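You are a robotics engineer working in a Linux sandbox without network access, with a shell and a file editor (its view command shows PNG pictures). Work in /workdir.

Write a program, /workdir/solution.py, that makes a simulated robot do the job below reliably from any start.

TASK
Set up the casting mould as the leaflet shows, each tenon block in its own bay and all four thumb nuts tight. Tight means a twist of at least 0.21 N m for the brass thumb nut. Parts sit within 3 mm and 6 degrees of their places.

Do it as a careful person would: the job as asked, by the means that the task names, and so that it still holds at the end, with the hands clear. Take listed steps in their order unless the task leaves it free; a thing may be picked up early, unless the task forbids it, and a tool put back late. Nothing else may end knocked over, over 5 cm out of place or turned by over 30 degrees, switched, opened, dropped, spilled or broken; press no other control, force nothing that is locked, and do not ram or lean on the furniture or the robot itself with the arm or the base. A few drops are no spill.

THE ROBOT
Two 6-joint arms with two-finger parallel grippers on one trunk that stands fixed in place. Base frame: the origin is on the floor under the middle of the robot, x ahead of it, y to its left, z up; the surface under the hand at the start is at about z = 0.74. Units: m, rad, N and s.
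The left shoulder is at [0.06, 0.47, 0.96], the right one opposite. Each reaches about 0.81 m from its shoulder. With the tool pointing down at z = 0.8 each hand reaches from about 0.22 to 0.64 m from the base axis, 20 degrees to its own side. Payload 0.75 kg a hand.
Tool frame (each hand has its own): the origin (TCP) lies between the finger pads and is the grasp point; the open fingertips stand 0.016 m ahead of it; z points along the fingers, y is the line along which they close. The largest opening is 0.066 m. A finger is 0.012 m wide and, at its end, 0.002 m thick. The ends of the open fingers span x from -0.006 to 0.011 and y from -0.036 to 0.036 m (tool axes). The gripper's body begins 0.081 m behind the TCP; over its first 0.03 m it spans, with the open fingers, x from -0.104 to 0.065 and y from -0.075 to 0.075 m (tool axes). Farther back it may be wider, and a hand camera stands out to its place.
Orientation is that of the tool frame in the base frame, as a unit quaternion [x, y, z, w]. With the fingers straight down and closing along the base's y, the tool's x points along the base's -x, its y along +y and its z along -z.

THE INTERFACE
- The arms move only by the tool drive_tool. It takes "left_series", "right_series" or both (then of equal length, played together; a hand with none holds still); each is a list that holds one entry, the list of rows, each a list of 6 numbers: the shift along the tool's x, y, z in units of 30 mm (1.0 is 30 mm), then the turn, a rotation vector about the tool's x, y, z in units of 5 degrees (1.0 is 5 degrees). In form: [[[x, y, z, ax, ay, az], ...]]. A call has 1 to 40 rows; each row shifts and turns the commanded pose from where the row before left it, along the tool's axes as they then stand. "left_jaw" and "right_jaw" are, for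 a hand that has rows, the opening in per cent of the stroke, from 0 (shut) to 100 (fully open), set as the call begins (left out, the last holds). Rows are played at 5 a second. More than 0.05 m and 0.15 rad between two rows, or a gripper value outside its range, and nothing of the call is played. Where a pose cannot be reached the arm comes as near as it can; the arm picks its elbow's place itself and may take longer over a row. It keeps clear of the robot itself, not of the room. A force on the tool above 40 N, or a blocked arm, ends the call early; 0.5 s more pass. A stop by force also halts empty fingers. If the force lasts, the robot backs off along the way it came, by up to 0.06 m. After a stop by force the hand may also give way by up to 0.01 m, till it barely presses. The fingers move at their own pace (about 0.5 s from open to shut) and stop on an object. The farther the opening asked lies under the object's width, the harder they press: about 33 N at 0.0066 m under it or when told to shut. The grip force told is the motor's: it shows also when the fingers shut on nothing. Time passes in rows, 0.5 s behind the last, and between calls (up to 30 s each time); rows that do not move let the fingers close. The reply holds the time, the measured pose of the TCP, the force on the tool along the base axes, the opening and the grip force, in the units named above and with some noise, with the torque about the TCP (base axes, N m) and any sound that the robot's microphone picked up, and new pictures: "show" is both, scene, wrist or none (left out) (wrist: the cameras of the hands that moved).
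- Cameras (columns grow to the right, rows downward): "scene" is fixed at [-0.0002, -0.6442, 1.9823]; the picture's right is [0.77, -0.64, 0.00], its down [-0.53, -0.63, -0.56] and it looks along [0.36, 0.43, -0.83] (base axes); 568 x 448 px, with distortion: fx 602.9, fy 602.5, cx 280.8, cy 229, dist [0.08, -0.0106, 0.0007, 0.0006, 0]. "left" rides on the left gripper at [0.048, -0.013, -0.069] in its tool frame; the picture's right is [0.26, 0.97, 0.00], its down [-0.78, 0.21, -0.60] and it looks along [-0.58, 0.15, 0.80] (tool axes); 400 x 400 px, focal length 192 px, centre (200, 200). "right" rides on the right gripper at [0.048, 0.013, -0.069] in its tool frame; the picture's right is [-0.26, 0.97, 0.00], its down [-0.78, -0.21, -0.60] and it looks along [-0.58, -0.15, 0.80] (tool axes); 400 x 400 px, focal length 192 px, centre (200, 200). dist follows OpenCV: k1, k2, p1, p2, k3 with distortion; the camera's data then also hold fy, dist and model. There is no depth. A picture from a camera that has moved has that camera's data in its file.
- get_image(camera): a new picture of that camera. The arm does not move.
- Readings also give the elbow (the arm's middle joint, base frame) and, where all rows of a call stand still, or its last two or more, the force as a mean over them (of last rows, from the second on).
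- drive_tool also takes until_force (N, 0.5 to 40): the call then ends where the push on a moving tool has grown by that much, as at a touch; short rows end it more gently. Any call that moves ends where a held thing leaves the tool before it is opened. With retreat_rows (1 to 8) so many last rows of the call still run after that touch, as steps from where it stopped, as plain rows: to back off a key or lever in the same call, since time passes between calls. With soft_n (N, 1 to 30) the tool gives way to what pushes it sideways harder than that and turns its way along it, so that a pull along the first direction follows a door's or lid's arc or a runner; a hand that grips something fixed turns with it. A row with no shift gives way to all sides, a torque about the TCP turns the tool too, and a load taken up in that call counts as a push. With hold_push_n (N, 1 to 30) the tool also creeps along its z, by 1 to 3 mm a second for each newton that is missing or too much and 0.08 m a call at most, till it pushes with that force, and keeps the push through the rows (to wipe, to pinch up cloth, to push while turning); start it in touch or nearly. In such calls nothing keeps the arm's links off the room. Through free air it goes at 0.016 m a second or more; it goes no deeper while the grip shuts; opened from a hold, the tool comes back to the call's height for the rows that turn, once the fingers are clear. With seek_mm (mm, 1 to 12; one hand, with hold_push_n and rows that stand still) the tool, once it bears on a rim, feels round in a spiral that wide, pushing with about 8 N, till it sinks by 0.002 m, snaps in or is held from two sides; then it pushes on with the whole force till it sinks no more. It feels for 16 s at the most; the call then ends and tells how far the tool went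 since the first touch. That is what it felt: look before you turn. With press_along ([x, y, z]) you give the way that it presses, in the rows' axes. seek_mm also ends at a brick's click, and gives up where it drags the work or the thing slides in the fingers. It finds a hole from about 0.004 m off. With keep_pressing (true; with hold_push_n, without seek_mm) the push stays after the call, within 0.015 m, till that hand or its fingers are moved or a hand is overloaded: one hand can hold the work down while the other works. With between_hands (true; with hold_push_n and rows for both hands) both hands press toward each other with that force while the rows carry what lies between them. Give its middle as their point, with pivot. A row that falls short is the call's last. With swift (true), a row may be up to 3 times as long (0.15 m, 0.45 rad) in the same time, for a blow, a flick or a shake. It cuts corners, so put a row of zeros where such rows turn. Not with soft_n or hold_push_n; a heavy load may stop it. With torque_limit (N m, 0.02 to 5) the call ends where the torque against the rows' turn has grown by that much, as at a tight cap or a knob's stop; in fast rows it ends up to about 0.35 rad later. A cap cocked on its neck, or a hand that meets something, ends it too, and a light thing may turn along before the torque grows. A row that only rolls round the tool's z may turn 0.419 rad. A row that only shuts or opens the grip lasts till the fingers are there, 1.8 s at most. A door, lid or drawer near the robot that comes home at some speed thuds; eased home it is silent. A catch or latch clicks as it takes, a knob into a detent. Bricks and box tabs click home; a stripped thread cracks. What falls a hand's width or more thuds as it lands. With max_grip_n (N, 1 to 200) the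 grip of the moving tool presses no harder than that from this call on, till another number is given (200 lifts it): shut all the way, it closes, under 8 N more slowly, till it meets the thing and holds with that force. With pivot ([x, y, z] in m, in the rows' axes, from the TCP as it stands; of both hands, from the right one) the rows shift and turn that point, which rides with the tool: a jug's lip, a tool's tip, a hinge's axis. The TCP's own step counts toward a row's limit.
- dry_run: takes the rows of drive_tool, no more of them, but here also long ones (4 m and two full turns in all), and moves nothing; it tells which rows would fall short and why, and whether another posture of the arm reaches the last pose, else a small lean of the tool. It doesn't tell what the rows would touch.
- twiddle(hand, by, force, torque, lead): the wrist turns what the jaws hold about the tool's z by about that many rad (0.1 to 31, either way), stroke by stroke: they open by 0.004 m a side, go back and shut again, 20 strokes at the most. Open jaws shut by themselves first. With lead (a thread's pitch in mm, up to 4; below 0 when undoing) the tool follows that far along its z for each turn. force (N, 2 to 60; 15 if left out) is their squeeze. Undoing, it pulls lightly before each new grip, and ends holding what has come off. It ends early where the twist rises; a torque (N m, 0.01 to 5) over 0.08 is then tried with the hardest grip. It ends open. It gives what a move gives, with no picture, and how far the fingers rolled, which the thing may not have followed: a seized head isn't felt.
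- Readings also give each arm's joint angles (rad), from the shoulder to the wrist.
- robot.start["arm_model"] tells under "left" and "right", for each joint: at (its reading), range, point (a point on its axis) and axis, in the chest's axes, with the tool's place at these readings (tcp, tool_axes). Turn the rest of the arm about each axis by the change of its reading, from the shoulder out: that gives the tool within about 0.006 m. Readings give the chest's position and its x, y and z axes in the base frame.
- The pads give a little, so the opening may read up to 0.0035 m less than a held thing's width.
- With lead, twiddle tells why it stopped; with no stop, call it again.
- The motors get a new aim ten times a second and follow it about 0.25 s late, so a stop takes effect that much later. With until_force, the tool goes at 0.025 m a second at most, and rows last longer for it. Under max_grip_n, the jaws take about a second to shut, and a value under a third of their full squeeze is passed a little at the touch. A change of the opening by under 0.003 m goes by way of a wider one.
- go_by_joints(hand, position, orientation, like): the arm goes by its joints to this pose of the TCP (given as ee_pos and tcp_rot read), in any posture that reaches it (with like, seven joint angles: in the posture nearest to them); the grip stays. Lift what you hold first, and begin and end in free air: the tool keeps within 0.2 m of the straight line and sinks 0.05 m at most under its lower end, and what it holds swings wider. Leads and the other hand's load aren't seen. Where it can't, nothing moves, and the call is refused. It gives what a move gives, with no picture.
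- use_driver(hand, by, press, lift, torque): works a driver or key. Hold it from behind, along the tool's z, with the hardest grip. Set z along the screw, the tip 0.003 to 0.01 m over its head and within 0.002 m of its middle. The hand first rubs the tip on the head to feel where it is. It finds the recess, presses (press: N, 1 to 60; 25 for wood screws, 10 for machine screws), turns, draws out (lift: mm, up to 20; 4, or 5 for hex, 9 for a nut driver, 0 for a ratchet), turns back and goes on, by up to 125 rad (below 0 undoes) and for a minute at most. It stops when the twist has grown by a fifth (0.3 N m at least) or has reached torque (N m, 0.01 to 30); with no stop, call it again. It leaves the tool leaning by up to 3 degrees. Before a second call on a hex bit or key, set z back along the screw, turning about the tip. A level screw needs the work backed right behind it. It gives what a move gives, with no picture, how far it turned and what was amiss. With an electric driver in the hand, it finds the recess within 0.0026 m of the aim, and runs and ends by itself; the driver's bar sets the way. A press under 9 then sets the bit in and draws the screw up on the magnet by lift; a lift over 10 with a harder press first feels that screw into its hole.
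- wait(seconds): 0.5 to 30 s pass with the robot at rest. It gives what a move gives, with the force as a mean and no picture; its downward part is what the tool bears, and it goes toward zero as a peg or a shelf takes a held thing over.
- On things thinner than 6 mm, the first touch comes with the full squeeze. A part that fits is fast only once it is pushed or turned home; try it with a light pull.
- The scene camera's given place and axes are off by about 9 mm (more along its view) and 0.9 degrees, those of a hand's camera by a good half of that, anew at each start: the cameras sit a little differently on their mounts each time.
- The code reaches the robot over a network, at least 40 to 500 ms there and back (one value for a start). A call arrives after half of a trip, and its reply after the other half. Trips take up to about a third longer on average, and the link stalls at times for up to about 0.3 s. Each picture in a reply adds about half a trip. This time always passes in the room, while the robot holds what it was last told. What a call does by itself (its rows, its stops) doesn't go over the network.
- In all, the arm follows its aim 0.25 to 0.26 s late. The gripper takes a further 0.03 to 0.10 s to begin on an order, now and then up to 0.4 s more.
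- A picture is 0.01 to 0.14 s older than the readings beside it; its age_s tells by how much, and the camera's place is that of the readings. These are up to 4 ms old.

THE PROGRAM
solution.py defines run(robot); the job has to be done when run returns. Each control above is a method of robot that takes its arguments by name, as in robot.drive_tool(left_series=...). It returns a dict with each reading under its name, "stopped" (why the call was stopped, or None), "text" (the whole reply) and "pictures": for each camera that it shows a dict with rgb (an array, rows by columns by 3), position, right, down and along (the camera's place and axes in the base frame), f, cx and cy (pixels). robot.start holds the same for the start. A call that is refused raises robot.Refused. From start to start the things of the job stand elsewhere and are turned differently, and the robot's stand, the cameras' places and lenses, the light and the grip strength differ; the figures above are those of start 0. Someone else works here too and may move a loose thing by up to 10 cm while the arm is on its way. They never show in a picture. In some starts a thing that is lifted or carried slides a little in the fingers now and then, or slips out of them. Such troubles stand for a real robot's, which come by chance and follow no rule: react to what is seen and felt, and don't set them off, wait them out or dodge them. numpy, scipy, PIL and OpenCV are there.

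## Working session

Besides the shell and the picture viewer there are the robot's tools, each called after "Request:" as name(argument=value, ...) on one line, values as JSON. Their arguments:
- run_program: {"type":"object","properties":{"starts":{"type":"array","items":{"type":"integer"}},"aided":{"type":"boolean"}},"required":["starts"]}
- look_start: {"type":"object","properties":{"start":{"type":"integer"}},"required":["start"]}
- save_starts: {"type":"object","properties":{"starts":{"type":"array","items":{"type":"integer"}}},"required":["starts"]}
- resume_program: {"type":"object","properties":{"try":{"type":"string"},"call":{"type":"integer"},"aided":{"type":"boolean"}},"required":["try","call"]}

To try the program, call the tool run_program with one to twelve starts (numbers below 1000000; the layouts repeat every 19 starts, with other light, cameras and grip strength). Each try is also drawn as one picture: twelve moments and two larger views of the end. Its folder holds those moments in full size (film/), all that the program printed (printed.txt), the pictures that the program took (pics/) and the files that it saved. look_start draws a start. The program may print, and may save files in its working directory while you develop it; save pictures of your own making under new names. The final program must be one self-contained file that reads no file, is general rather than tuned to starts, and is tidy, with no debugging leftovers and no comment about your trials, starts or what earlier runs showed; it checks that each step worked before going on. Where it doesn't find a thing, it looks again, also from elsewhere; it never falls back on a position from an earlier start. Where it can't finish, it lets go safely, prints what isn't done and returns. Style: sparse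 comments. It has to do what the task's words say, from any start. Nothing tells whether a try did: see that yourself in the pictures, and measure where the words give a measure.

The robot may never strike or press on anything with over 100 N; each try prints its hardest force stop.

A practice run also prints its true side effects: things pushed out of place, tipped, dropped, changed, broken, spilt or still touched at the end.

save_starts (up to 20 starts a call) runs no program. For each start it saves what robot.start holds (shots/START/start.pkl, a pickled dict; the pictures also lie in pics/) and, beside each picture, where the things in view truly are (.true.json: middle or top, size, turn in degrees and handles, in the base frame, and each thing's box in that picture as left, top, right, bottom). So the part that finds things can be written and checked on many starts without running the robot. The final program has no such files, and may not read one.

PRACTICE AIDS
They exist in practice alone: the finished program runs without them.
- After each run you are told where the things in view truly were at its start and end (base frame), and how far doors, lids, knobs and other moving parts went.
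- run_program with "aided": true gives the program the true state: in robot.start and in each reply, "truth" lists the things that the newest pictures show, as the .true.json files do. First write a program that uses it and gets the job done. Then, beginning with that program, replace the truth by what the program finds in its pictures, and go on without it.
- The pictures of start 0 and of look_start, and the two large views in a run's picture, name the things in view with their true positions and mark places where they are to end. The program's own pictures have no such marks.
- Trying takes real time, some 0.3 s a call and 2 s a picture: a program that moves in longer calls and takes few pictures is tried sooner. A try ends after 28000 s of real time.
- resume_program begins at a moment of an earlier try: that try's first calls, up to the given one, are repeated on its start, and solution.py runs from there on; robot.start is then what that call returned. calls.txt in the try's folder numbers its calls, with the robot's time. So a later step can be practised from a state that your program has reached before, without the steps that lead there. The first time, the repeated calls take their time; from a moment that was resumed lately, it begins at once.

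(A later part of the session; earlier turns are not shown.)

```bash
cd /workdir && ls -la . src tmp && cat mk.sh && wc -l src/* && cat src/a_base.py src/b_shapes.py
```

```text
.:
total 156
drwxr-xr-x  8 agent agent  4096 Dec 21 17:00 .
drwxr-xr-x 22 root  root   4096 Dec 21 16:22 ..
-rw-r--r--  1 agent agent  2365 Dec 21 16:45 ba.py
-rw-r--r--  1 agent agent   807 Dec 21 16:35 dev.py
-rw-r--r--  1 agent agent   769 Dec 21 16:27 e1.py
-rw-r--r--  1 agent agent  1734 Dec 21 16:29 e2.py
-rw-r--r--  1 agent agent  1851 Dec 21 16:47 e3.py
-rw-r--r--  1 agent agent   790 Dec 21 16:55 e4.py
-rw-r--r--  1 agent agent  1422 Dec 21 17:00 e5.py
-rw-r--r--  1 agent agent  2697 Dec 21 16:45 geo.py
-rw-r--r--  1 agent agent  1011 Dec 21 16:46 kin.py
-rw-r--r--  1 agent agent  2190 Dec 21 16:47 kin2.py
-rw-r--r--  1 agent agent  3988 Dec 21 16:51 lib0.py
-rwxr-xr-x  1 agent agent    63 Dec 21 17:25 mk.sh
-rw-r--r--  1 agent agent   711 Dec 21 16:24 mont.py
drwxr-xr-x  2 agent agent  4096 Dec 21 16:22 pics
drwxr-xr-x 13 agent agent  4096 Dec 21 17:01 runs
drwxr-xr-x 21 agent agent  4096 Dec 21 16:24 shots
-rw-r--r--  1 agent agent 66438 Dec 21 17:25 solution.py
drwxr-xr-x  2 agent agent  4096 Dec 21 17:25 src
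drwxr-xr-x  3 agent agent  4096 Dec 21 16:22 start0
drwxr-xr-x  2 agent agent  4096 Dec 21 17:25 tmp

src:
total 88
drwxr-xr-x 2 agent agent  4096 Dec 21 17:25 .
drwxr-xr-x 8 agent agent  4096 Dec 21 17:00 ..
-rw-r--r-- 1 agent agent  1997 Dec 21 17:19 a_base.py
-rw-r--r-- 1 agent agent  6899 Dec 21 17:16 b_shapes.py
-rw-r--r-- 1 agent agent 13146 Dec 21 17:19 c_vision.py
-rw-r--r-- 1 agent agent  9749 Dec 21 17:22 d_parts.py
-rw-r--r-- 1 agent agent 17600 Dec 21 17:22 e_world.py
-rw-r--r-- 1 agent agent  9730 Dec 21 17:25 f_arm.py
-rw-r--r-- 1 agent agent  3114 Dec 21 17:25 g_plan.py
-rw-r--r-- 1 agent agent  2948 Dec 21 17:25 h_job.py

tmp:
total 4960
drwxr-xr-x 2 agent agent    4096 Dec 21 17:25 .
drwxr-xr-x 8 agent agent    4096 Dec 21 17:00 ..
-rw-r--r-- 1 agent agent 3196334 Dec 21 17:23 a.png
-rw-r--r-- 1 agent agent 1640447 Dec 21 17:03 b.png
-rw-r--r-- 1 agent agent   15065 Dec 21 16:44 ba.pkl
-rw-r--r-- 1 agent agent   15089 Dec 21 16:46 ba2.pkl
-rw-r--r-- 1 agent agent    1902 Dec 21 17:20 c1.py
-rw-r--r-- 1 agent agent     376 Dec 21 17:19 c2.py
-rw-r--r-- 1 agent agent    1125 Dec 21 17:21 c3.py
-rw-r--r-- 1 agent agent    1439 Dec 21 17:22 c4.py
-rw-r--r-- 1 agent agent     385 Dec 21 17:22 c5.py
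-rw-r--r-- 1 agent agent     692 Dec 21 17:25 c6.py
-rw-r--r-- 1 agent agent     303 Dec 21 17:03 g1.py
-rw-r--r-- 1 agent agent    1467 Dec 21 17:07 g2.py
-rw-r--r-- 1 agent agent    3319 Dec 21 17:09 g3.py
-rw-r--r-- 1 agent agent    2095 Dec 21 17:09 g4.py
-rw-r--r-- 1 agent agent  111565 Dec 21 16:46 kin.pkl
-rw-r--r-- 1 agent agent     790 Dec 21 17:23 o1
-rw-r--r-- 1 agent agent    1371 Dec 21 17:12 q1.py
-rw-r--r-- 1 agent agent    1243 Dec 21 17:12 q2.py
-rw-r--r-- 1 agent agent   16403 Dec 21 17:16 startviews.pkl
-rw-r--r-- 1 agent agent     357 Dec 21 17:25 t1.py
-rw-r--r-- 1 agent agent     898 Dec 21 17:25 z_log.py
#!/bin/bash
cd /workdir; cat src/[a-y]_*.py "$@" > solution.py
   90 src/a_base.py
  145 src/b_shapes.py
  252 src/c_vision.py
  186 src/d_parts.py
  323 src/e_world.py
  204 src/f_arm.py
   76 src/g_plan.py
   72 src/h_job.py
 1348 total
"""Set up the casting mould: tenon blocks, end walls, bay walls, clamp bars, washers and thumb nuts."""
import itertools

import cv2
import numpy as np
from scipy.spatial import ConvexHull
from scipy.spatial.transform import Rotation

MM = 1e-3
DEG = np.pi / 180
UP = np.array([0.0, 0.0, 1.0])
norm = np.linalg.norm
RANDOM = np.random.default_rng(0)


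# ---------------------------------------------------------------- poses

def rot_x(a):
    c, s = np.cos(a), np.sin(a)
    return np.array([[1, 0, 0], [0, c, -s], [0, s, c]])


def rot_y(a):
    c, s = np.cos(a), np.sin(a)
    return np.array([[c, 0, s], [0, 1, 0], [-s, 0, c]])


def rot_z(a):
    c, s = np.cos(a), np.sin(a)
    return np.array([[c, -s, 0], [s, c, 0], [0, 0, 1]])


def rot(vector):
    return cv2.Rodrigues(np.array(vector, float))[0]


def rotvec(R):
    return Rotation.from_matrix(R).as_rotvec()


def pose(p=(0, 0, 0), R=None):
    T = np.eye(4)
    T[:3, 3] = p
    if R is not None:
        T[:3, :3] = R
    return T


def inv(T):
    return pose(-T[:3, :3].T @ T[:3, 3], T[:3, :3].T)


def apply(T, points):
    return np.asarray(points) @ T[:3, :3].T + T[:3, 3]


def nudged(T, d):
    """T shifted by d[:3] and turned about its own origin by d[3:], both along the outer axes."""
    return pose(T[:3, 3] + d[:3], rot(d[3:]) @ T[:3, :3])


def shifted(T, d):
    return pose(T[:3, 3] + d, T[:3, :3])


def gap(A, B):
    """The nudge that takes A to B."""
    return np.r_[B[:3, 3] - A[:3, 3], rotvec(B[:3, :3] @ A[:3, :3].T)]


def unit(v):
    return v / np.maximum(norm(v, axis=-1, keepdims=True), 1e-12)


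def yaw_of(T):
    return np.arctan2(T[1, 0], T[0, 0])


def tilt_of(T):
    return np.arccos(np.clip(T[2, 2], -1, 1))


def wrap(a, period=2 * np.pi):
    return (a + period / 2) % period - period / 2


def spread(shift, turn):
    """Covariance of a nudge from its standard deviations in mm and degrees."""
    return np.diag(np.r_[np.broadcast_to(shift, 3) * MM, np.broadcast_to(turn, 3) * DEG] ** 2)


# ---------------------------------------------------------------- solids

COLOURS = {
    'none': (100, 100, 100), 'table': (108, 80, 64), 'tray': (165, 135, 88), 'plate': (72, 74, 79),
    'white': (200, 198, 192), 'yellow': (200, 155, 35), 'alu': (148, 150, 152), 'red': (175, 62, 54),
    'green': (72, 115, 68), 'blue': (62, 88, 160), 'brass': (160, 120, 42), 'black': (28, 28, 28),
    'shank': (55, 50, 46), 'steel': (140, 135, 130), 'paper': (190, 186, 178)}
MATERIAL = {name: k for k, name in enumerate(COLOURS)}
LOG_COLOUR = np.log(np.array(list(COLOURS.values()), float) + 12)
CORNERS = np.array(list(itertools.product((-1, 1), repeat=3)))
BOX_EDGES = [(i, j) for i in range(8) for j in range(i) if (CORNERS[i] != CORNERS[j]).sum() == 1]


class Shape:
    """Boxes, upright cylinders and convex hulls in one frame, with the lines that show in a picture."""

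    def __init__(self):
        self.boxes, self.cylinders, self.hulls = [], [], []
        self.lines, self.rings = [], []
        self.low, self.high = np.full(3, np.inf), np.full(3, -np.inf)

    def grow(self, points):
        self.low, self.high = np.minimum(self.low, points.min(0)), np.maximum(self.high, points.max(0))

    def box(self, centre, size, material, weight=1.0, R=np.eye(3)):
        centre, half = np.array(centre) * MM, np.array(size) * MM / 2
        self.boxes.append((centre, R, half, MATERIAL[material]))
        corners = centre + (CORNERS * half) @ R.T
        self.grow(corners)
        if weight:
            self.lines += [(corners[i], corners[j], weight, 0) for i, j in BOX_EDGES]
        return self

    def span(self, x, y, z, material, weight=1.0):
        ends = np.array([x, y, z], float)
        return self.box(ends.mean(1), np.abs(ends[:, 1] - ends[:, 0]), material, weight)

    def cylinder(self, xy, z, diameter, material, weight=1.0, rims=(1, 1)):
        centre = np.array([*xy, (z[0] + z[1]) / 2]) * MM
        self.cylinders.append((centre, diameter * MM / 2, (z[1] - z[0]) * MM / 2, MATERIAL[material], weight))
        self.grow(centre + CORNERS * [diameter, diameter, z[1] - z[0]] * MM / 2)
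        for level, share in zip(z, rims):
            if weight * share:
                self.rings.append((np.array([*xy, level]) * MM, diameter * MM / 2, weight * share, 0))
        return self

    def hole(self, xy, levels, diameter, weight=1.0):
        self.rings += [(np.array([*xy, z]) * MM, diameter * MM / 2, weight, 1) for z in levels]
        return self

    def recess(self, xy, z, size, weight=1.0):
        corners = [np.array([xy[0] + a * size[0] / 2, xy[1] + b * size[1] / 2, z]) * MM
                   for a, b in ((-1, -1), (1, -1), (1, 1), (-1, 1))]
        self.lines += [(corners[k - 1], corners[k], weight, 1) for k in range(4)]
        return self

    def hull(self, points, material):
        points = np.array(points) * MM
        self.grow(points)
        self.hulls.append((np.unique(ConvexHull(points).equations.round(9), axis=0), MATERIAL[material]))
        return self


class Body:
    def __init__(self, shape, T=None):
        self.shape, self.T = shape, np.eye(4) if T is None else T


def cast(bodies, origin, rays):
    """First hit of each ray: its parameter, the material, the surface normal and the body's index."""
    count = len(rays)
    depth, material = np.full(count, np.inf), np.zeros(count, int)
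    normal, owner = np.zeros((count, 3)), np.full(count, -1)

    def slab(o, d, half):
        middle, width = -o[:, None] / d, half[:, None] / np.abs(d)
        return middle - width, (middle + width).min(0)

    def keep(near, far, normals, stuff, axes):
        hit = np.flatnonzero((near <= far) & (near > 1e-4) & (near < depth[some]))
        if len(hit):
            ray = some[hit]
            depth[ray], material[ray], owner[ray], normal[ray] = near[hit], stuff, index, normals(hit) @ axes.T

    with np.errstate(all='ignore'):
        for index, body in enumerate(bodies):
            R, shape = body.T[:3, :3], body.shape
            o, d = (origin - body.T[:3, 3]) @ R, R.T @ rays.T + 1e-12
            enter, far = slab(o - (shape.low + shape.high) / 2, d, (shape.high - shape.low) / 2 + 1e-5)
            some = np.flatnonzero((enter.max(0) <= far) & (far > 0))
            if not len(some):
                continue
            d = d[:, some]
            for centre, axes, half, stuff in shape.boxes:
                way = axes.T @ d
                enter, far = slab((o - centre) @ axes, way, half)
                keep(enter.max(0), far, lambda h: -np.sign(way[:, h].T) * np.eye(3)[enter[:, h].argmax(0)],
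                     stuff, R @ axes)
            for centre, radius, half, stuff, _ in shape.cylinders:
                e = o - centre
                a, b = d[0] ** 2 + d[1] ** 2, e[0] * d[0] + e[1] * d[1]
                root = np.sqrt(b * b - a * (e[0] ** 2 + e[1] ** 2 - radius ** 2))
                side, cap = (-b - root) / a, -e[2] / d[2] - half / np.abs(d[2])
                far = np.minimum((-b + root) / a, -e[2] / d[2] + half / np.abs(d[2]))
                keep(np.maximum(side, cap), far,
                     lambda h: np.where((side[h] > cap[h])[:, None],
                                        (e + d[:, h].T * side[h, None]) * [1, 1, 0] / radius,
                                        -np.sign(d[2, h])[:, None] * UP), stuff, R)
            for planes, stuff in shape.hulls:
                rate = planes[:, :3] @ d
                t = -(planes[:, :3] @ o + planes[:, 3])[:, None] / rate
                enter = np.where(rate < 0, t, -np.inf)
                keep(enter.max(0), np.where(rate > 0, t, np.inf).min(0),
                     lambda h: planes[enter[:, h].argmax(0), :3], stuff, R)
    return depth, material, normal, owner


def outside(excess):
    """Signed distance from a solid, given how far a point lies beyond its half sizes."""
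    return norm(excess.clip(0), axis=-1) + excess.max(-1).clip(max=0)


def clearance(points, bodies, most=0.03):
    """Least signed distance between the points and the bodies, up to `most`."""
    points = points.reshape(-1, 3)
    for body in bodies:
        shape = body.shape
        local = apply(inv(body.T), points)
        local = local[((local > shape.low - max(most, 0)) & (local < shape.high + max(most, 0))).all(1)]
        if len(local):
            for centre, axes, half, _ in shape.boxes:
                most = min(most, outside(np.abs((local - centre) @ axes) - half).min())
            for centre, radius, half, _, _ in shape.cylinders:
                e = local - centre
                most = min(most, outside(np.column_stack([np.hypot(e[:, 0], e[:, 1]) - radius,
                                                          np.abs(e[:, 2]) - half])).min())
    return most


def level_under(point, bodies):
    """Height of the first surface below a point."""
    return point[2] - cast(bodies, point, -UP[None])[0][0]
```

```bash
cd /workdir && cat src/c_vision.py src/d_parts.py
```

```text
# ---------------------------------------------------------------- fitting models to pictures

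EDGE_WORTH = 0.25


class View:
    """A picture and the camera's pose T (x right, y down, z along)."""

    def __init__(self, picture):
        self.rgb = picture['rgb'].astype(np.float32)
        self.smooth = cv2.GaussianBlur(self.rgb, (0, 0), 0.6)
        self.focus = np.array([picture['f'], picture.get('fy', picture['f'])])
        self.centre = np.array([picture['cx'], picture['cy']]) - 0.5
        self.dist = np.array(picture.get('dist', np.zeros(5)), float)
        axes = np.column_stack([picture['right'], picture['down'], picture['along']])
        self.T = pose(picture['position'], Rotation.from_matrix(axes).as_matrix())
        self.size = np.array(self.rgb.shape[1::-1])
        self.hand, self.hues = [], {}

    def project(self, points):
        local = (np.asarray(points) - self.T[:3, 3]) @ self.T[:3, :3]
        xy = local[..., :2] / np.maximum(local[..., 2:], 1e-4)
        if self.dist.any():
            k1, k2, p1, p2, k3 = self.dist
            xy = xy.clip(-1.2, 1.2)
            x, y = xy[..., 0], xy[..., 1]
            r = x * x + y * y
            scale = 1 + r * (k1 + r * (k2 + r * k3))
            xy = np.stack([x * scale + 2 * p1 * x * y + p2 * (r + 2 * x * x),
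                           y * scale + p1 * (r + 2 * y * y) + 2 * p2 * x * y], -1)
        return xy * self.focus + self.centre

    def rays(self, pixels):
        xy = (np.reshape(pixels, (-1, 2)) - self.centre) / self.focus
        if self.dist.any():
            xy = cv2.undistortPoints(xy[:, None], np.eye(3), self.dist)[:, 0]
        return np.column_stack([xy, np.ones(len(xy))]) @ self.T[:3, :3].T

    def on_level(self, pixels, z):
        rays = self.rays(pixels)
        return self.T[:3, 3] + rays * (z - self.T[2, 3]) / rays[:, 2:]

    def inside(self, pixels, border=3):
        return ((pixels > border) & (pixels < self.size - 1 - border)).all(-1)

    def colours(self, pixels):
        flat = pixels.reshape(len(pixels), -1, 2).astype(np.float32)
        found = cv2.remap(self.smooth, flat[..., 0], flat[..., 1], cv2.INTER_LINEAR, borderMode=cv2.BORDER_REPLICATE)
        return found.reshape(*pixels.shape[:-1], 3)


def outline(body, view, pitch):
    """Points on a body's lines, about `pitch` pixels apart: rows of point, tangent, weight, is-a-recess."""
    shape = body.shape
    eye = apply(inv(body.T), view.T[:3, 3])
    lines, rows = list(shape.lines), [np.zeros((0, 8))]
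    for centre, radius, half, _, weight in shape.cylinders:
        to_eye = (eye - centre)[:2]
        if weight and norm(to_eye) > radius:
            for side in (-1, 1):
                a = np.arctan2(to_eye[1], to_eye[0]) + side * np.arccos(radius / norm(to_eye))
                point = centre + radius * np.array([np.cos(a), np.sin(a), 0])
                lines.append((point - half * UP, point + half * UP, weight, 0))
    if lines:
        a, b, weight, dark = (np.array(column) for column in zip(*lines))
        way = unit(b - a)
        first, last = ((a - eye) * way).sum(1), ((b - eye) * way).sum(1)
        foot = a - first[:, None] * way
        distance = np.maximum(norm(foot - eye, axis=1), 1e-6)
        first, last = np.arctan2(first, distance) + 1.5 / view.focus[0], np.arctan2(last, distance) - 1.5 / view.focus[0]
        count = np.ceil((last - first) * view.focus[0] / pitch - 0.3).clip(0).astype(int)
        k = np.repeat(np.arange(len(a)), count)
        share = (np.arange(len(k)) - (np.cumsum(count) - count)[k] + 0.5) / count[k]
        points = foot[k] + way[k] * (distance[k] * np.tan(first[k] + share * (last - first)[k]))[:, None]
        rows.append(np.column_stack([points, way[k], weight[k], dark[k]]))
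    for centre, radius, weight, dark in shape.rings:
        count = int(np.clip(2 * np.pi * radius * view.focus[0] / norm(centre - eye) / pitch * 1.3, 8, 80))
        a = np.arange(count) * 2 * np.pi / count
        c, s, one = np.cos(a), np.sin(a), np.ones(count)
        rows.append(np.column_stack([centre + radius * np.column_stack([c, s, 0 * c]), -s, c, 0 * c,
                                     weight * one, dark * one]))
    rows = np.vstack(rows)
    rows[:, :3], rows[:, 3:6] = apply(body.T, rows[:, :3]), rows[:, 3:6] @ body.T[:3, :3].T
    return rows


def contrast_space(log_step):
    """A step of log colour with hue weighted above brightness."""
    mean = log_step.mean(-1, keepdims=True)
    return 0.6 * mean + 2.0 * (log_step - mean)


class Edges:
    """Visible model edge points of some bodies, and the picture's edges found across each of them."""

    def __init__(self, view, bodies, scene, pitch=5.0):
        parts = [outline(body, view, pitch) for body in bodies]
        rows = np.vstack(parts)
        index = np.repeat(np.arange(len(parts)), [len(p) for p in parts])
        eye = view.T[:3, 3]
        pixel = view.project(rows[:, :3])
        along = view.project(rows[:, :3] + 1e-4 * rows[:, 3:6]) - pixel
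        depth = (rows[:, :3] - eye) @ view.T[:3, 2]
        seen = view.inside(pixel) & (depth > 0.015) & (norm(along, axis=1) > 1.5e-5 * view.focus[0] / np.abs(depth))
        rows, index, pixel, along, depth = rows[seen], index[seen], pixel[seen], unit(along[seen]), depth[seen]
        across = along @ [[0, 1], [-1, 0]]
        count = len(rows)
        offsets = np.array([-0.05, 0.05, -1.7, 1.7])[:, None, None]
        probes = view.rays(pixel + offsets * across) if count else np.zeros((0, 3))
        hit, stuff, normal, _ = cast(scene, eye, probes)
        hit, stuff, normal = hit.reshape(4, count), stuff.reshape(4, count), normal.reshape(4, count, 3)
        with np.errstate(invalid='ignore'):
            step = np.abs(hit[0] - hit[1]) > 2 * MM
        real = (stuff[0] != stuff[1]) | ((normal[0] * normal[1]).sum(1) < 0.8) | step | (rows[:, 7] > 0)
        seen = real & (hit[:2].min(0) > depth * 0.992 - 0.3 * MM)
        black = MATERIAL['black']
        own = (stuff[:2] == black).any(0) & (np.abs(hit[:2].min(0) - depth) < 2 * MM)
        seen &= own | ~(stuff[2:] == black).any(0)
        shade = LOG_COLOUR[stuff[2:]] + np.log(0.62 + 0.38 * normal[2:, :, 2:].clip(-0.5, 1))
        expect = contrast_space(shade[1] - shade[0])
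        recess = rows[:, 7] > 0
        inward = view.project(rows[:, :3] + 1e-4 * np.cross(UP, rows[:, 3:6])) - pixel
        expect[recess] = -0.12 * np.sign((inward * across).sum(1))[recess, None]
        expect[(stuff[2:] == 0).any(0)] = 0
        crowded = (stuff[:2] != stuff[2:]).any(0) | ((normal[:2] * normal[2:]).sum(2) < 0.5).any(0) & (stuff[:2] > 0).all(0)
        self.view = view
        self.point, self.index, self.pixel = rows[seen, :3], index[seen], pixel[seen]
        self.along, self.across, self.expect = along[seen], across[seen], expect[seen]
        self.weight = (rows[:, 6] * np.where(crowded, 0.35, 1.0))[seen]
        steps = np.eye(3)[:, None] * 1e-5
        self.slope = ((view.project(self.point + steps) - self.pixel) * self.across).sum(2).T / 1e-5

    def jacobian(self, centre):
        """Pixels that each point moves across its edge for a nudge about `centre`."""
        return np.hstack([self.slope, np.cross(self.point - centre, self.slope)])

    def search(self, reach, keep=6):
        s = np.arange(-reach - 2.5, reach + 2.6, 0.5)
        if not len(self.pixel):
            self.offset = self.score = np.zeros((0, keep))
            return self
        line = self.pixel[:, None] + s[:, None] * self.across[:, None]
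        profile = sum(self.view.colours(line + t * self.along[:, None]) for t in (-1.2, 0, 1.2)) / 3
        change = norm(profile[:, 2:] - profile[:, :-2], axis=2)
        before, here, after = change[:, 2:-4], change[:, 3:-3], change[:, 4:-2]
        step = contrast_space(np.log(profile[:, 8:] + 12) - np.log(profile[:, :-8] + 12))
        size, wanted = norm(step, axis=2), norm(self.expect, axis=1)[:, None]
        cosine = (unit(step) * unit(self.expect)[:, None]).sum(2)
        trust = (wanted / 0.35).clip(0, 1)
        match = trust * ((cosine + 0.3) / 1.3).clip(0, 1) ** 2 + (1 - trust) * (0.5 + 0.4 * cosine * (wanted > 0.05))
        strong = size ** 2 / (size ** 2 + (0.06 + 0.3 * wanted) ** 2)
        peak = (here >= before) & (here > after) & (here > 2.0) & self.view.inside(line[:, 4:-4], 1)
        score = peak * match * strong
        offset = s[4:-4] + 0.25 * (before - after) / np.minimum(before - 2 * here + after, -1e-6)
        best = np.argsort(-score, axis=1)[:, :keep]
        self.score = np.take_along_axis(score, best, 1)
        self.offset = np.where(self.score > 0, np.take_along_axis(offset, best, 1), 0)
        return self


def solve_edges(J, offset, score, weight, mean, cov, widely, starts=3):
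    """The step that lays the model's edges on the picture's: step, information, mean support."""
    root = np.linalg.cholesky(cov)
    K = J @ root
    centre = np.linalg.solve(root, mean)
    size = np.sqrt(np.average((K ** 2).sum(1), weights=weight))

    def support(x, sigma):
        return score * np.exp(-0.5 * ((offset - (K @ x)[:, None]) / sigma) ** 2)

    guesses, blur = [np.zeros(len(mean))], min(size, 1.6)
    if size > 2.0 and widely:
        blur = max(1.5, size / 7)
        cells = np.arange(-48, 48.1, 0.75)
        table = (score[..., None] * np.exp(-0.5 * ((offset[..., None] - cells) / blur) ** 2)).max(1) * weight[:, None]
        some = np.arange(len(K))[::max(1, len(K) // 400)]
        swarm = centre + 1.2 * RANDOM.standard_normal((2500, len(mean)))
        for jitter in (0.35, 0.15, 0):
            cell = ((swarm @ K[some].T + 48) / 0.75 + 0.5).astype(int).clip(0, len(cells) - 1)
            merit = table[some, cell].sum(1) / weight[some].sum() - 0.003 * ((swarm - centre) ** 2).sum(1)
            best = swarm[np.argsort(-merit)[:40]]
            swarm = np.vstack([best, np.repeat(best, 25, 0) + jitter * RANDOM.standard_normal((1000, len(mean)))])
        for x in best:
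            if len(guesses) <= starts and all(np.std(K @ (x - g)) > 1.5 for g in guesses):
                guesses.append(x)
    results = []
    for x in guesses:
        for sigma in np.r_[np.geomspace(max(blur, 0.7), 0.55, 7), 0.55, 0.55]:
            share = support(x, sigma)
            share /= share.sum(1, keepdims=True) + 0.12
            w = weight * EDGE_WORTH / sigma ** 2
            info = (K.T * (w * share.sum(1))) @ K
            x = np.linalg.solve(info + np.eye(len(x)), K.T @ (w * (share * offset).sum(1)) + centre)
        fit = support(x, 0.8).max(1)
        results.append((np.average(fit, weights=weight) - 0.003 * ((x - centre) ** 2).sum(), x, info, fit))
    _, x, info, fit = max(results, key=lambda r: r[0])
    back = np.linalg.inv(root)
    return root @ x, back.T @ info @ back, fit


def search_reach(J, cov):
    return float(np.clip(np.ceil(2.5 * np.sqrt(np.percentile(((J @ cov) * J).sum(1), 80))), 3, 45))


def locate_camera(view, landmarks, scene, cov):
    """Refine view.T against the landmarks. Gives the information and the support that the picture lends."""
    start = view.T.copy()
    held = [inv(start) @ body.T for body in view.hand]
    info, fit, now = np.zeros((6, 6)), 0.0, cov
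    for attempt in range(5):
        edges = Edges(view, landmarks, scene + view.hand)
        if len(edges.point) < 25:
            return np.zeros((6, 6)), 0.0
        J = -edges.jacobian(view.T[:3, 3])
        edges.search(search_reach(J, now))
        if attempt == 0:
            step, info, fit = solve_edges(J, edges.offset, edges.score, edges.weight, np.zeros(6), cov, True)
        else:
            step, info, fit = solve_edges(J, edges.offset, edges.score, edges.weight, gap(view.T, start), cov, False)
        view.T = nudged(view.T, step)
        for body, grip in zip(view.hand, held):
            body.T = view.T @ grip
        moved = np.std(J @ step)
        now = cov * min(1.0, (1.2 + 0.2 * moved) ** 2 / np.mean(((J @ cov) * J).sum(1)))
        if moved < 0.35:
            break
    return info, float(np.average(fit, weights=edges.weight))


def locate_body(body, views, scene, cov):
    """Refine body.T against its edges in the views. Gives its covariance and the support."""
    start, now = body.T.copy(), cov
    for attempt in range(5):
        found = [Edges(view, [body], scene + view.hand, 3.0) for view in views]
        J = np.vstack([edges.jacobian(body.T[:3, 3]) for edges in found])
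        if len(J) < 8:
            body.T = start
            return cov, 0.0
        reach = min(search_reach(J, now), 24)
        found = [edges.search(reach) for edges in found]
        offset, score, weight = (np.concatenate([getattr(edges, name) for edges in found])
                                 for name in ('offset', 'score', 'weight'))
        step, info, fit = solve_edges(J, offset, score, weight, gap(body.T, start), cov, attempt == 0)
        body.T = nudged(body.T, step)
        moved = np.std(J @ step)
        now = cov * min(1.0, (1.2 + 0.2 * moved) ** 2 / np.mean(((J @ cov) * J).sum(1)))
        if moved < 0.3:
            break
    return np.linalg.inv(np.linalg.inv(cov) + info), float(np.average(fit, weights=weight))


# ---------------------------------------------------------------- the mould and its parts
# The working frame has its origin on the tray under the middle of the base plate, with the plate's axes.

TABLE_Z, TRAY_HEIGHT = -12 * MM, 0.752
PLATE_TOP, RECESS_FLOOR, WALL_TOP, STUD_TOP = 22, 18, 64, 100
STUDS = [(x, y) for x in (96, -96) for y in (42, -42)]
SLOTS = (69, 23, -23, -69)
RACK_Y, BAY_RACK, END_RACK, BAR_RACK = 255, (-98, -53, -8, 37), (86, 133), (-149, -205)
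LEAFLET_LEAN = rot_y(30 * DEG)


def furniture():
    plate = Shape().span((-112, 112), (-108, 108), (0, PLATE_TOP), 'plate')
    for y in (-83, 83):
        plate.recess((0, y), PLATE_TOP, (167.2, 17.2))
    for x in (-46, 0, 46):
        plate.recess((x, 47), PLATE_TOP, (34, 47))
    studs = [Shape().cylinder(xy, (PLATE_TOP, PLATE_TOP + 4), 15.5, 'steel', 0.4)
             .cylinder(xy, (PLATE_TOP, 76), 7.4, 'shank', 1, (0, 1))
             .cylinder(xy, (76, STUD_TOP - 0.5), 7.4, 'steel', 1, (0, 1)) for xy in STUDS]
    tray = Shape().span((-125, 165.3), (-380, 380), (-12, 0), 'tray')
    tray.span((156.7, 165.3), (-380, 380), (0, 20.2), 'tray')
    clips, rails = Shape(), Shape()
    for x, thickness in [(x, 10) for x in BAY_RACK] + [(x, 16) for x in END_RACK]:
        for side, along in itertools.product((-1, 1), (-55, 55)):
            clips.box((x + side * (thickness / 2 + 3.5), RACK_Y + along, 5), (5, 16, 10), 'tray', 0)
    for x in (-45, 75):
        rails.span((x - 6, x + 6), (-222, -132), (0, 10), 'tray', 0)
    leaflet = Shape().box(LEAFLET_LEAN @ [1, 0, 149], (2, 421, 298), 'paper', 1, LEAFLET_LEAN)
    leaflet.box(LEAFLET_LEAN @ [22, 0, 160], (40, 410, 240), 'paper', 0, LEAFLET_LEAN)
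    leaflet.span((5, 190), (-210, 210), (-5, -1), 'paper', 0)
    table = Shape().span((-420, 400), (-740, 600), (-60, -12), 'table', 0)
    return [Body(shape) for shape in [table, tray, plate, leaflet, clips, rails] + studs]


FURNITURE = furniture()
TABLE, TRAY, PLATE, LEAFLET, CLIPS, RAILS, *STUD_BODIES = FURNITURE
LEAFLET.T = pose((0.2, 0, -7 * MM))
LANDMARKS = [TRAY, PLATE] + STUD_BODIES


class Kind:
    """A sort of part. Its x is the long side and its z points up in the mould; sizes are in mm.

    `turns` leave it looking the same, `rests` are the other ways in which it can lie, and a round part has a
    `profile` of radius and height, from the top down."""

    def __init__(self, name, hue, size, shape, turns, rests, profile=None):
        self.name, self.hue, self.shape, self.is_round = name, hue, shape, profile is not None
        self.half = np.array(size) * MM / 2
        self.quarter = np.sort(self.half)[1:].prod()
        self.turns, self.rests = [pose(R=R) for R in turns], [np.eye(3)] + rests
        if self.is_round:
            profile = np.array(profile) * MM
            self.skin, self.normals, self.areas = self.round_skin(profile)
            self.rim = np.array([(r * np.cos(a), r * np.sin(a), z) for a in np.arange(0, 360, 15) * DEG for r, z in profile])
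        else:
            self.skin, self.normals, self.areas = self.box_skin()
            self.rim = self.half * np.vstack([np.linspace(CORNERS[i], CORNERS[j], 3 + 20 * (i ^ j == 4))
                                              for i, j in BOX_EDGES])

    def box_skin(self):
        counts = np.round(self.half / (3 * MM)).astype(int).clip(3, 14)
        ticks = [(np.arange(n) + 0.5) / n * 2 - 1 for n in counts]
        rows = []
        for axis, side in itertools.product(range(3), (-1, 1)):
            grid = list(itertools.product(*[[side] if k == axis else ticks[k] for k in range(3)]))
            area = 4 * self.half.prod() / self.half[axis] / len(grid)
            rows += [(self.half * g, side * np.eye(3)[axis], area) for g in grid]
        return [np.array(column) for column in zip(*rows)]

    @staticmethod
    def round_skin(profile):
        line, rows = np.vstack([(0, profile[0, 1]), profile, (0, profile[-1, 1])]), []
        for start, step in zip(line, np.diff(line, axis=0)):
            for share, a in itertools.product((0.3, 0.8) if step[0] > 0 else (0.22, 0.72), np.arange(16) * np.pi / 8):
                (r, z), out, (dr, dz) = start + share * step, np.array([np.cos(a), np.sin(a), 0]), unit(step)
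                rows.append((r * out + z * UP, dr * UP - dz * out, np.pi * r * norm(step) / 16))
        return [np.array(column) for column in zip(*rows)]

    def upright(self, T):
        """The equivalent pose whose z points most nearly up."""
        return max((T @ turn for turn in self.turns), key=lambda U: U[2, 2] + 1e-6 * np.trace(U[:3, :3].T @ T[:3, :3]))

    def nearest(self, T, to):
        """The equivalent pose that is turned least from another."""
        T = max((T @ turn for turn in self.turns), key=lambda U: (U[:3, :3] * to[:3, :3]).sum(0)[2 * self.is_round:].sum())
        if self.is_round:
            between = T[:3, :3].T @ to[:3, :3]
            T = T @ pose(R=rot_z(np.arctan2(between[1, 0] - between[0, 1], between[0, 0] + between[1, 1])))
        return T

    def depth(self, R):
        """How far the part reaches below its middle."""
        return -(R[..., 2, :] @ self.rim.T).min(-1)


def kinds():
    flips, side = [np.eye(3), rot_x(np.pi), rot_y(np.pi), rot_z(np.pi)], rot_x(np.pi / 2)
    blocks = [Kind(f'{colour} tenon block', colour, (45, 32, 32), Shape().box((0, 0, 0), (45, 32, 32), colour),
                   flips, [rot_y(np.pi / 2)]) for colour in ('red', 'green', 'blue')]
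    end = Shape().span((-83, 83), (-8, 1.6), (-23, 23), 'yellow')
    cuts = [83] + [x + side * 5.5 for x in SLOTS for side in (1, -1)] + [-83]
    for ends in zip(cuts[::2], cuts[1::2]):
        end.span(ends, (1.6, 8), (-23, 23), 'yellow')
    bar = Shape().box((0, 0, 0), (220, 24, 12), 'alu').hole((96, 0), (-6, 6), 8.8).hole((-96, 0), (-6, 6), 8.8)
    washer = Shape().cylinder((0, 0), (-4.5, 4.5), 22, 'red').hole((0, 0), (-4.5, 4.5), 9)
    nut = Shape().cylinder((0, 0), (-2, 8), 30, 'brass').cylinder((0, 0), (-8, -2), 15, 'brass').hole((0, 0), (-8, 8), 8.5)
    return blocks + [
        Kind('end wall', 'gold', (166, 16, 46), end, flips[::2], [side, side.T]),
        Kind('bay wall', 'pale', (161, 10, 42), Shape().box((0, 0, 0), (161, 10, 42), 'white'), flips, [side]),
        Kind('clamp bar', 'pale', (220, 24, 12), bar, flips, [side]),
        Kind('washer', 'red', (22, 22, 9), washer, flips[:2], [side], [(11, 4.5), (11, -4.5)]),
        Kind('thumb nut', 'gold', (30, 30, 16), nut, flips[:1], [side, flips[1], rot_x(39 * DEG)],
             [(15, 8), (15, -2), (7.5, -8)])]


KINDS = kinds()
*BLOCKS, END_WALL, BAY_WALL, BAR, WASHER, NUT = KINDS


class Part(Body):
    def __init__(self, kind, T):
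        super().__init__(kind.shape, T)
        self.kind, self.views, self.seat = kind, [], None


def placed(x, y, z, yaw=0):
    return pose(np.array([x, y, z]) * MM, rot_z(yaw * DEG))


class Seat:
    """A part's place in the mould. `entry` is how far above it the part first meets its hole, slot or stud."""

    def __init__(self, kind, T, entry):
        self.kind, self.T, self.entry, self.part = kind, T, entry * MM, None

    def __str__(self):
        return '{} at ({:.0f}, {:.0f}) mm on the plate'.format(self.kind.name, *self.T[:2, 3] / MM)


def leaflet_steps():
    sunk = PLATE_TOP - RECESS_FLOOR
    return [
        [Seat(kind, placed(x, 47, RECESS_FLOOR + 16, 90), sunk) for kind, x in zip(BLOCKS[::-1], (46, 0, -46))],
        [Seat(END_WALL, placed(0, y, RECESS_FLOOR + 23, yaw), sunk) for y, yaw in ((-83, 0), (83, 180))],
        [Seat(BAY_WALL, placed(x, 0, PLATE_TOP + 21, 90), WALL_TOP - PLATE_TOP) for x in SLOTS],
        [Seat(BAR, placed(0, y, WALL_TOP + 6), STUD_TOP - WALL_TOP) for y in (42, -42)],
        [Seat(WASHER, placed(x, y, WALL_TOP + 16.5), STUD_TOP - WALL_TOP - 12) for x, y in STUDS],
        [Seat(NUT, placed(x, y, WALL_TOP + 29), STUD_TOP - WALL_TOP - 21) for x, y in STUDS]]


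RACKED = ([(BAY_WALL, placed(x, RACK_Y, 21, 90)) for x in BAY_RACK]
          + [(END_WALL, placed(x, RACK_Y, 23, 90)) for x in END_RACK]
          + [(BAR, placed(15, y, 16)) for y in BAR_RACK])


def finger_sections(opening):
    """Cross-sections of the finger on the +y side, from its tip back: z, half width, inner y, outer y (mm)."""
    return np.array([(16, 4.8, 0, 2), (-26, 16, 2, 21), (-48, 28, 4, 26), (-81, 22, 6, 26)]) + [0, 0, opening / 2, opening / 2]


def hand_points(opening):
    """Points all over the hand, in the tool frame, for an opening in mm."""
    sections, points = finger_sections(opening), []
    for z in np.r_[16:-10:-2.5, -10:-82:-6]:
        half, inner, outer = (np.interp(-z, -sections[:, 0], column) for column in sections.T[1:])
        across = np.linspace(-half, half, 5)
        ring = [(x, y) for x in across for y in (inner, outer)] + [(x, (inner + outer) / 2) for x in (-half, half)]
        points += [(2.5 + x, side * y, z) for x, y in ring for side in (-1, 1)]
    for x, y, z, pitch in (((-20, 25), (-76, 76), (-111, -81), 11), ((25, 66), (-24, 24), (-91, -69), 7),
                           ((-106, -55), (-30, 30), (-150, -97), 17), ((-55, 36), (-36, 36), (-240, -111), 24)):
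        ticks = [np.linspace(*ends, int((ends[1] - ends[0]) / pitch) + 2) for ends in (x, y, z)]
        points += [p for p in itertools.product(*ticks) if p[0] in x or p[1] in y or p[2] in z]
    return np.array(points) * MM


def fingers(opening):
    """The fingers as they hide things from the hand's camera."""
    shape, sections = Shape(), finger_sections(opening)
    for side, k in itertools.product((-1, 1), range(3)):
        shape.hull([(2.5 + x, side * y, z) for z, half, inner, outer in sections[k:k + 2]
                    for x in (-half, half) for y in (inner - 0.3, outer)], 'black')
    return shape
```

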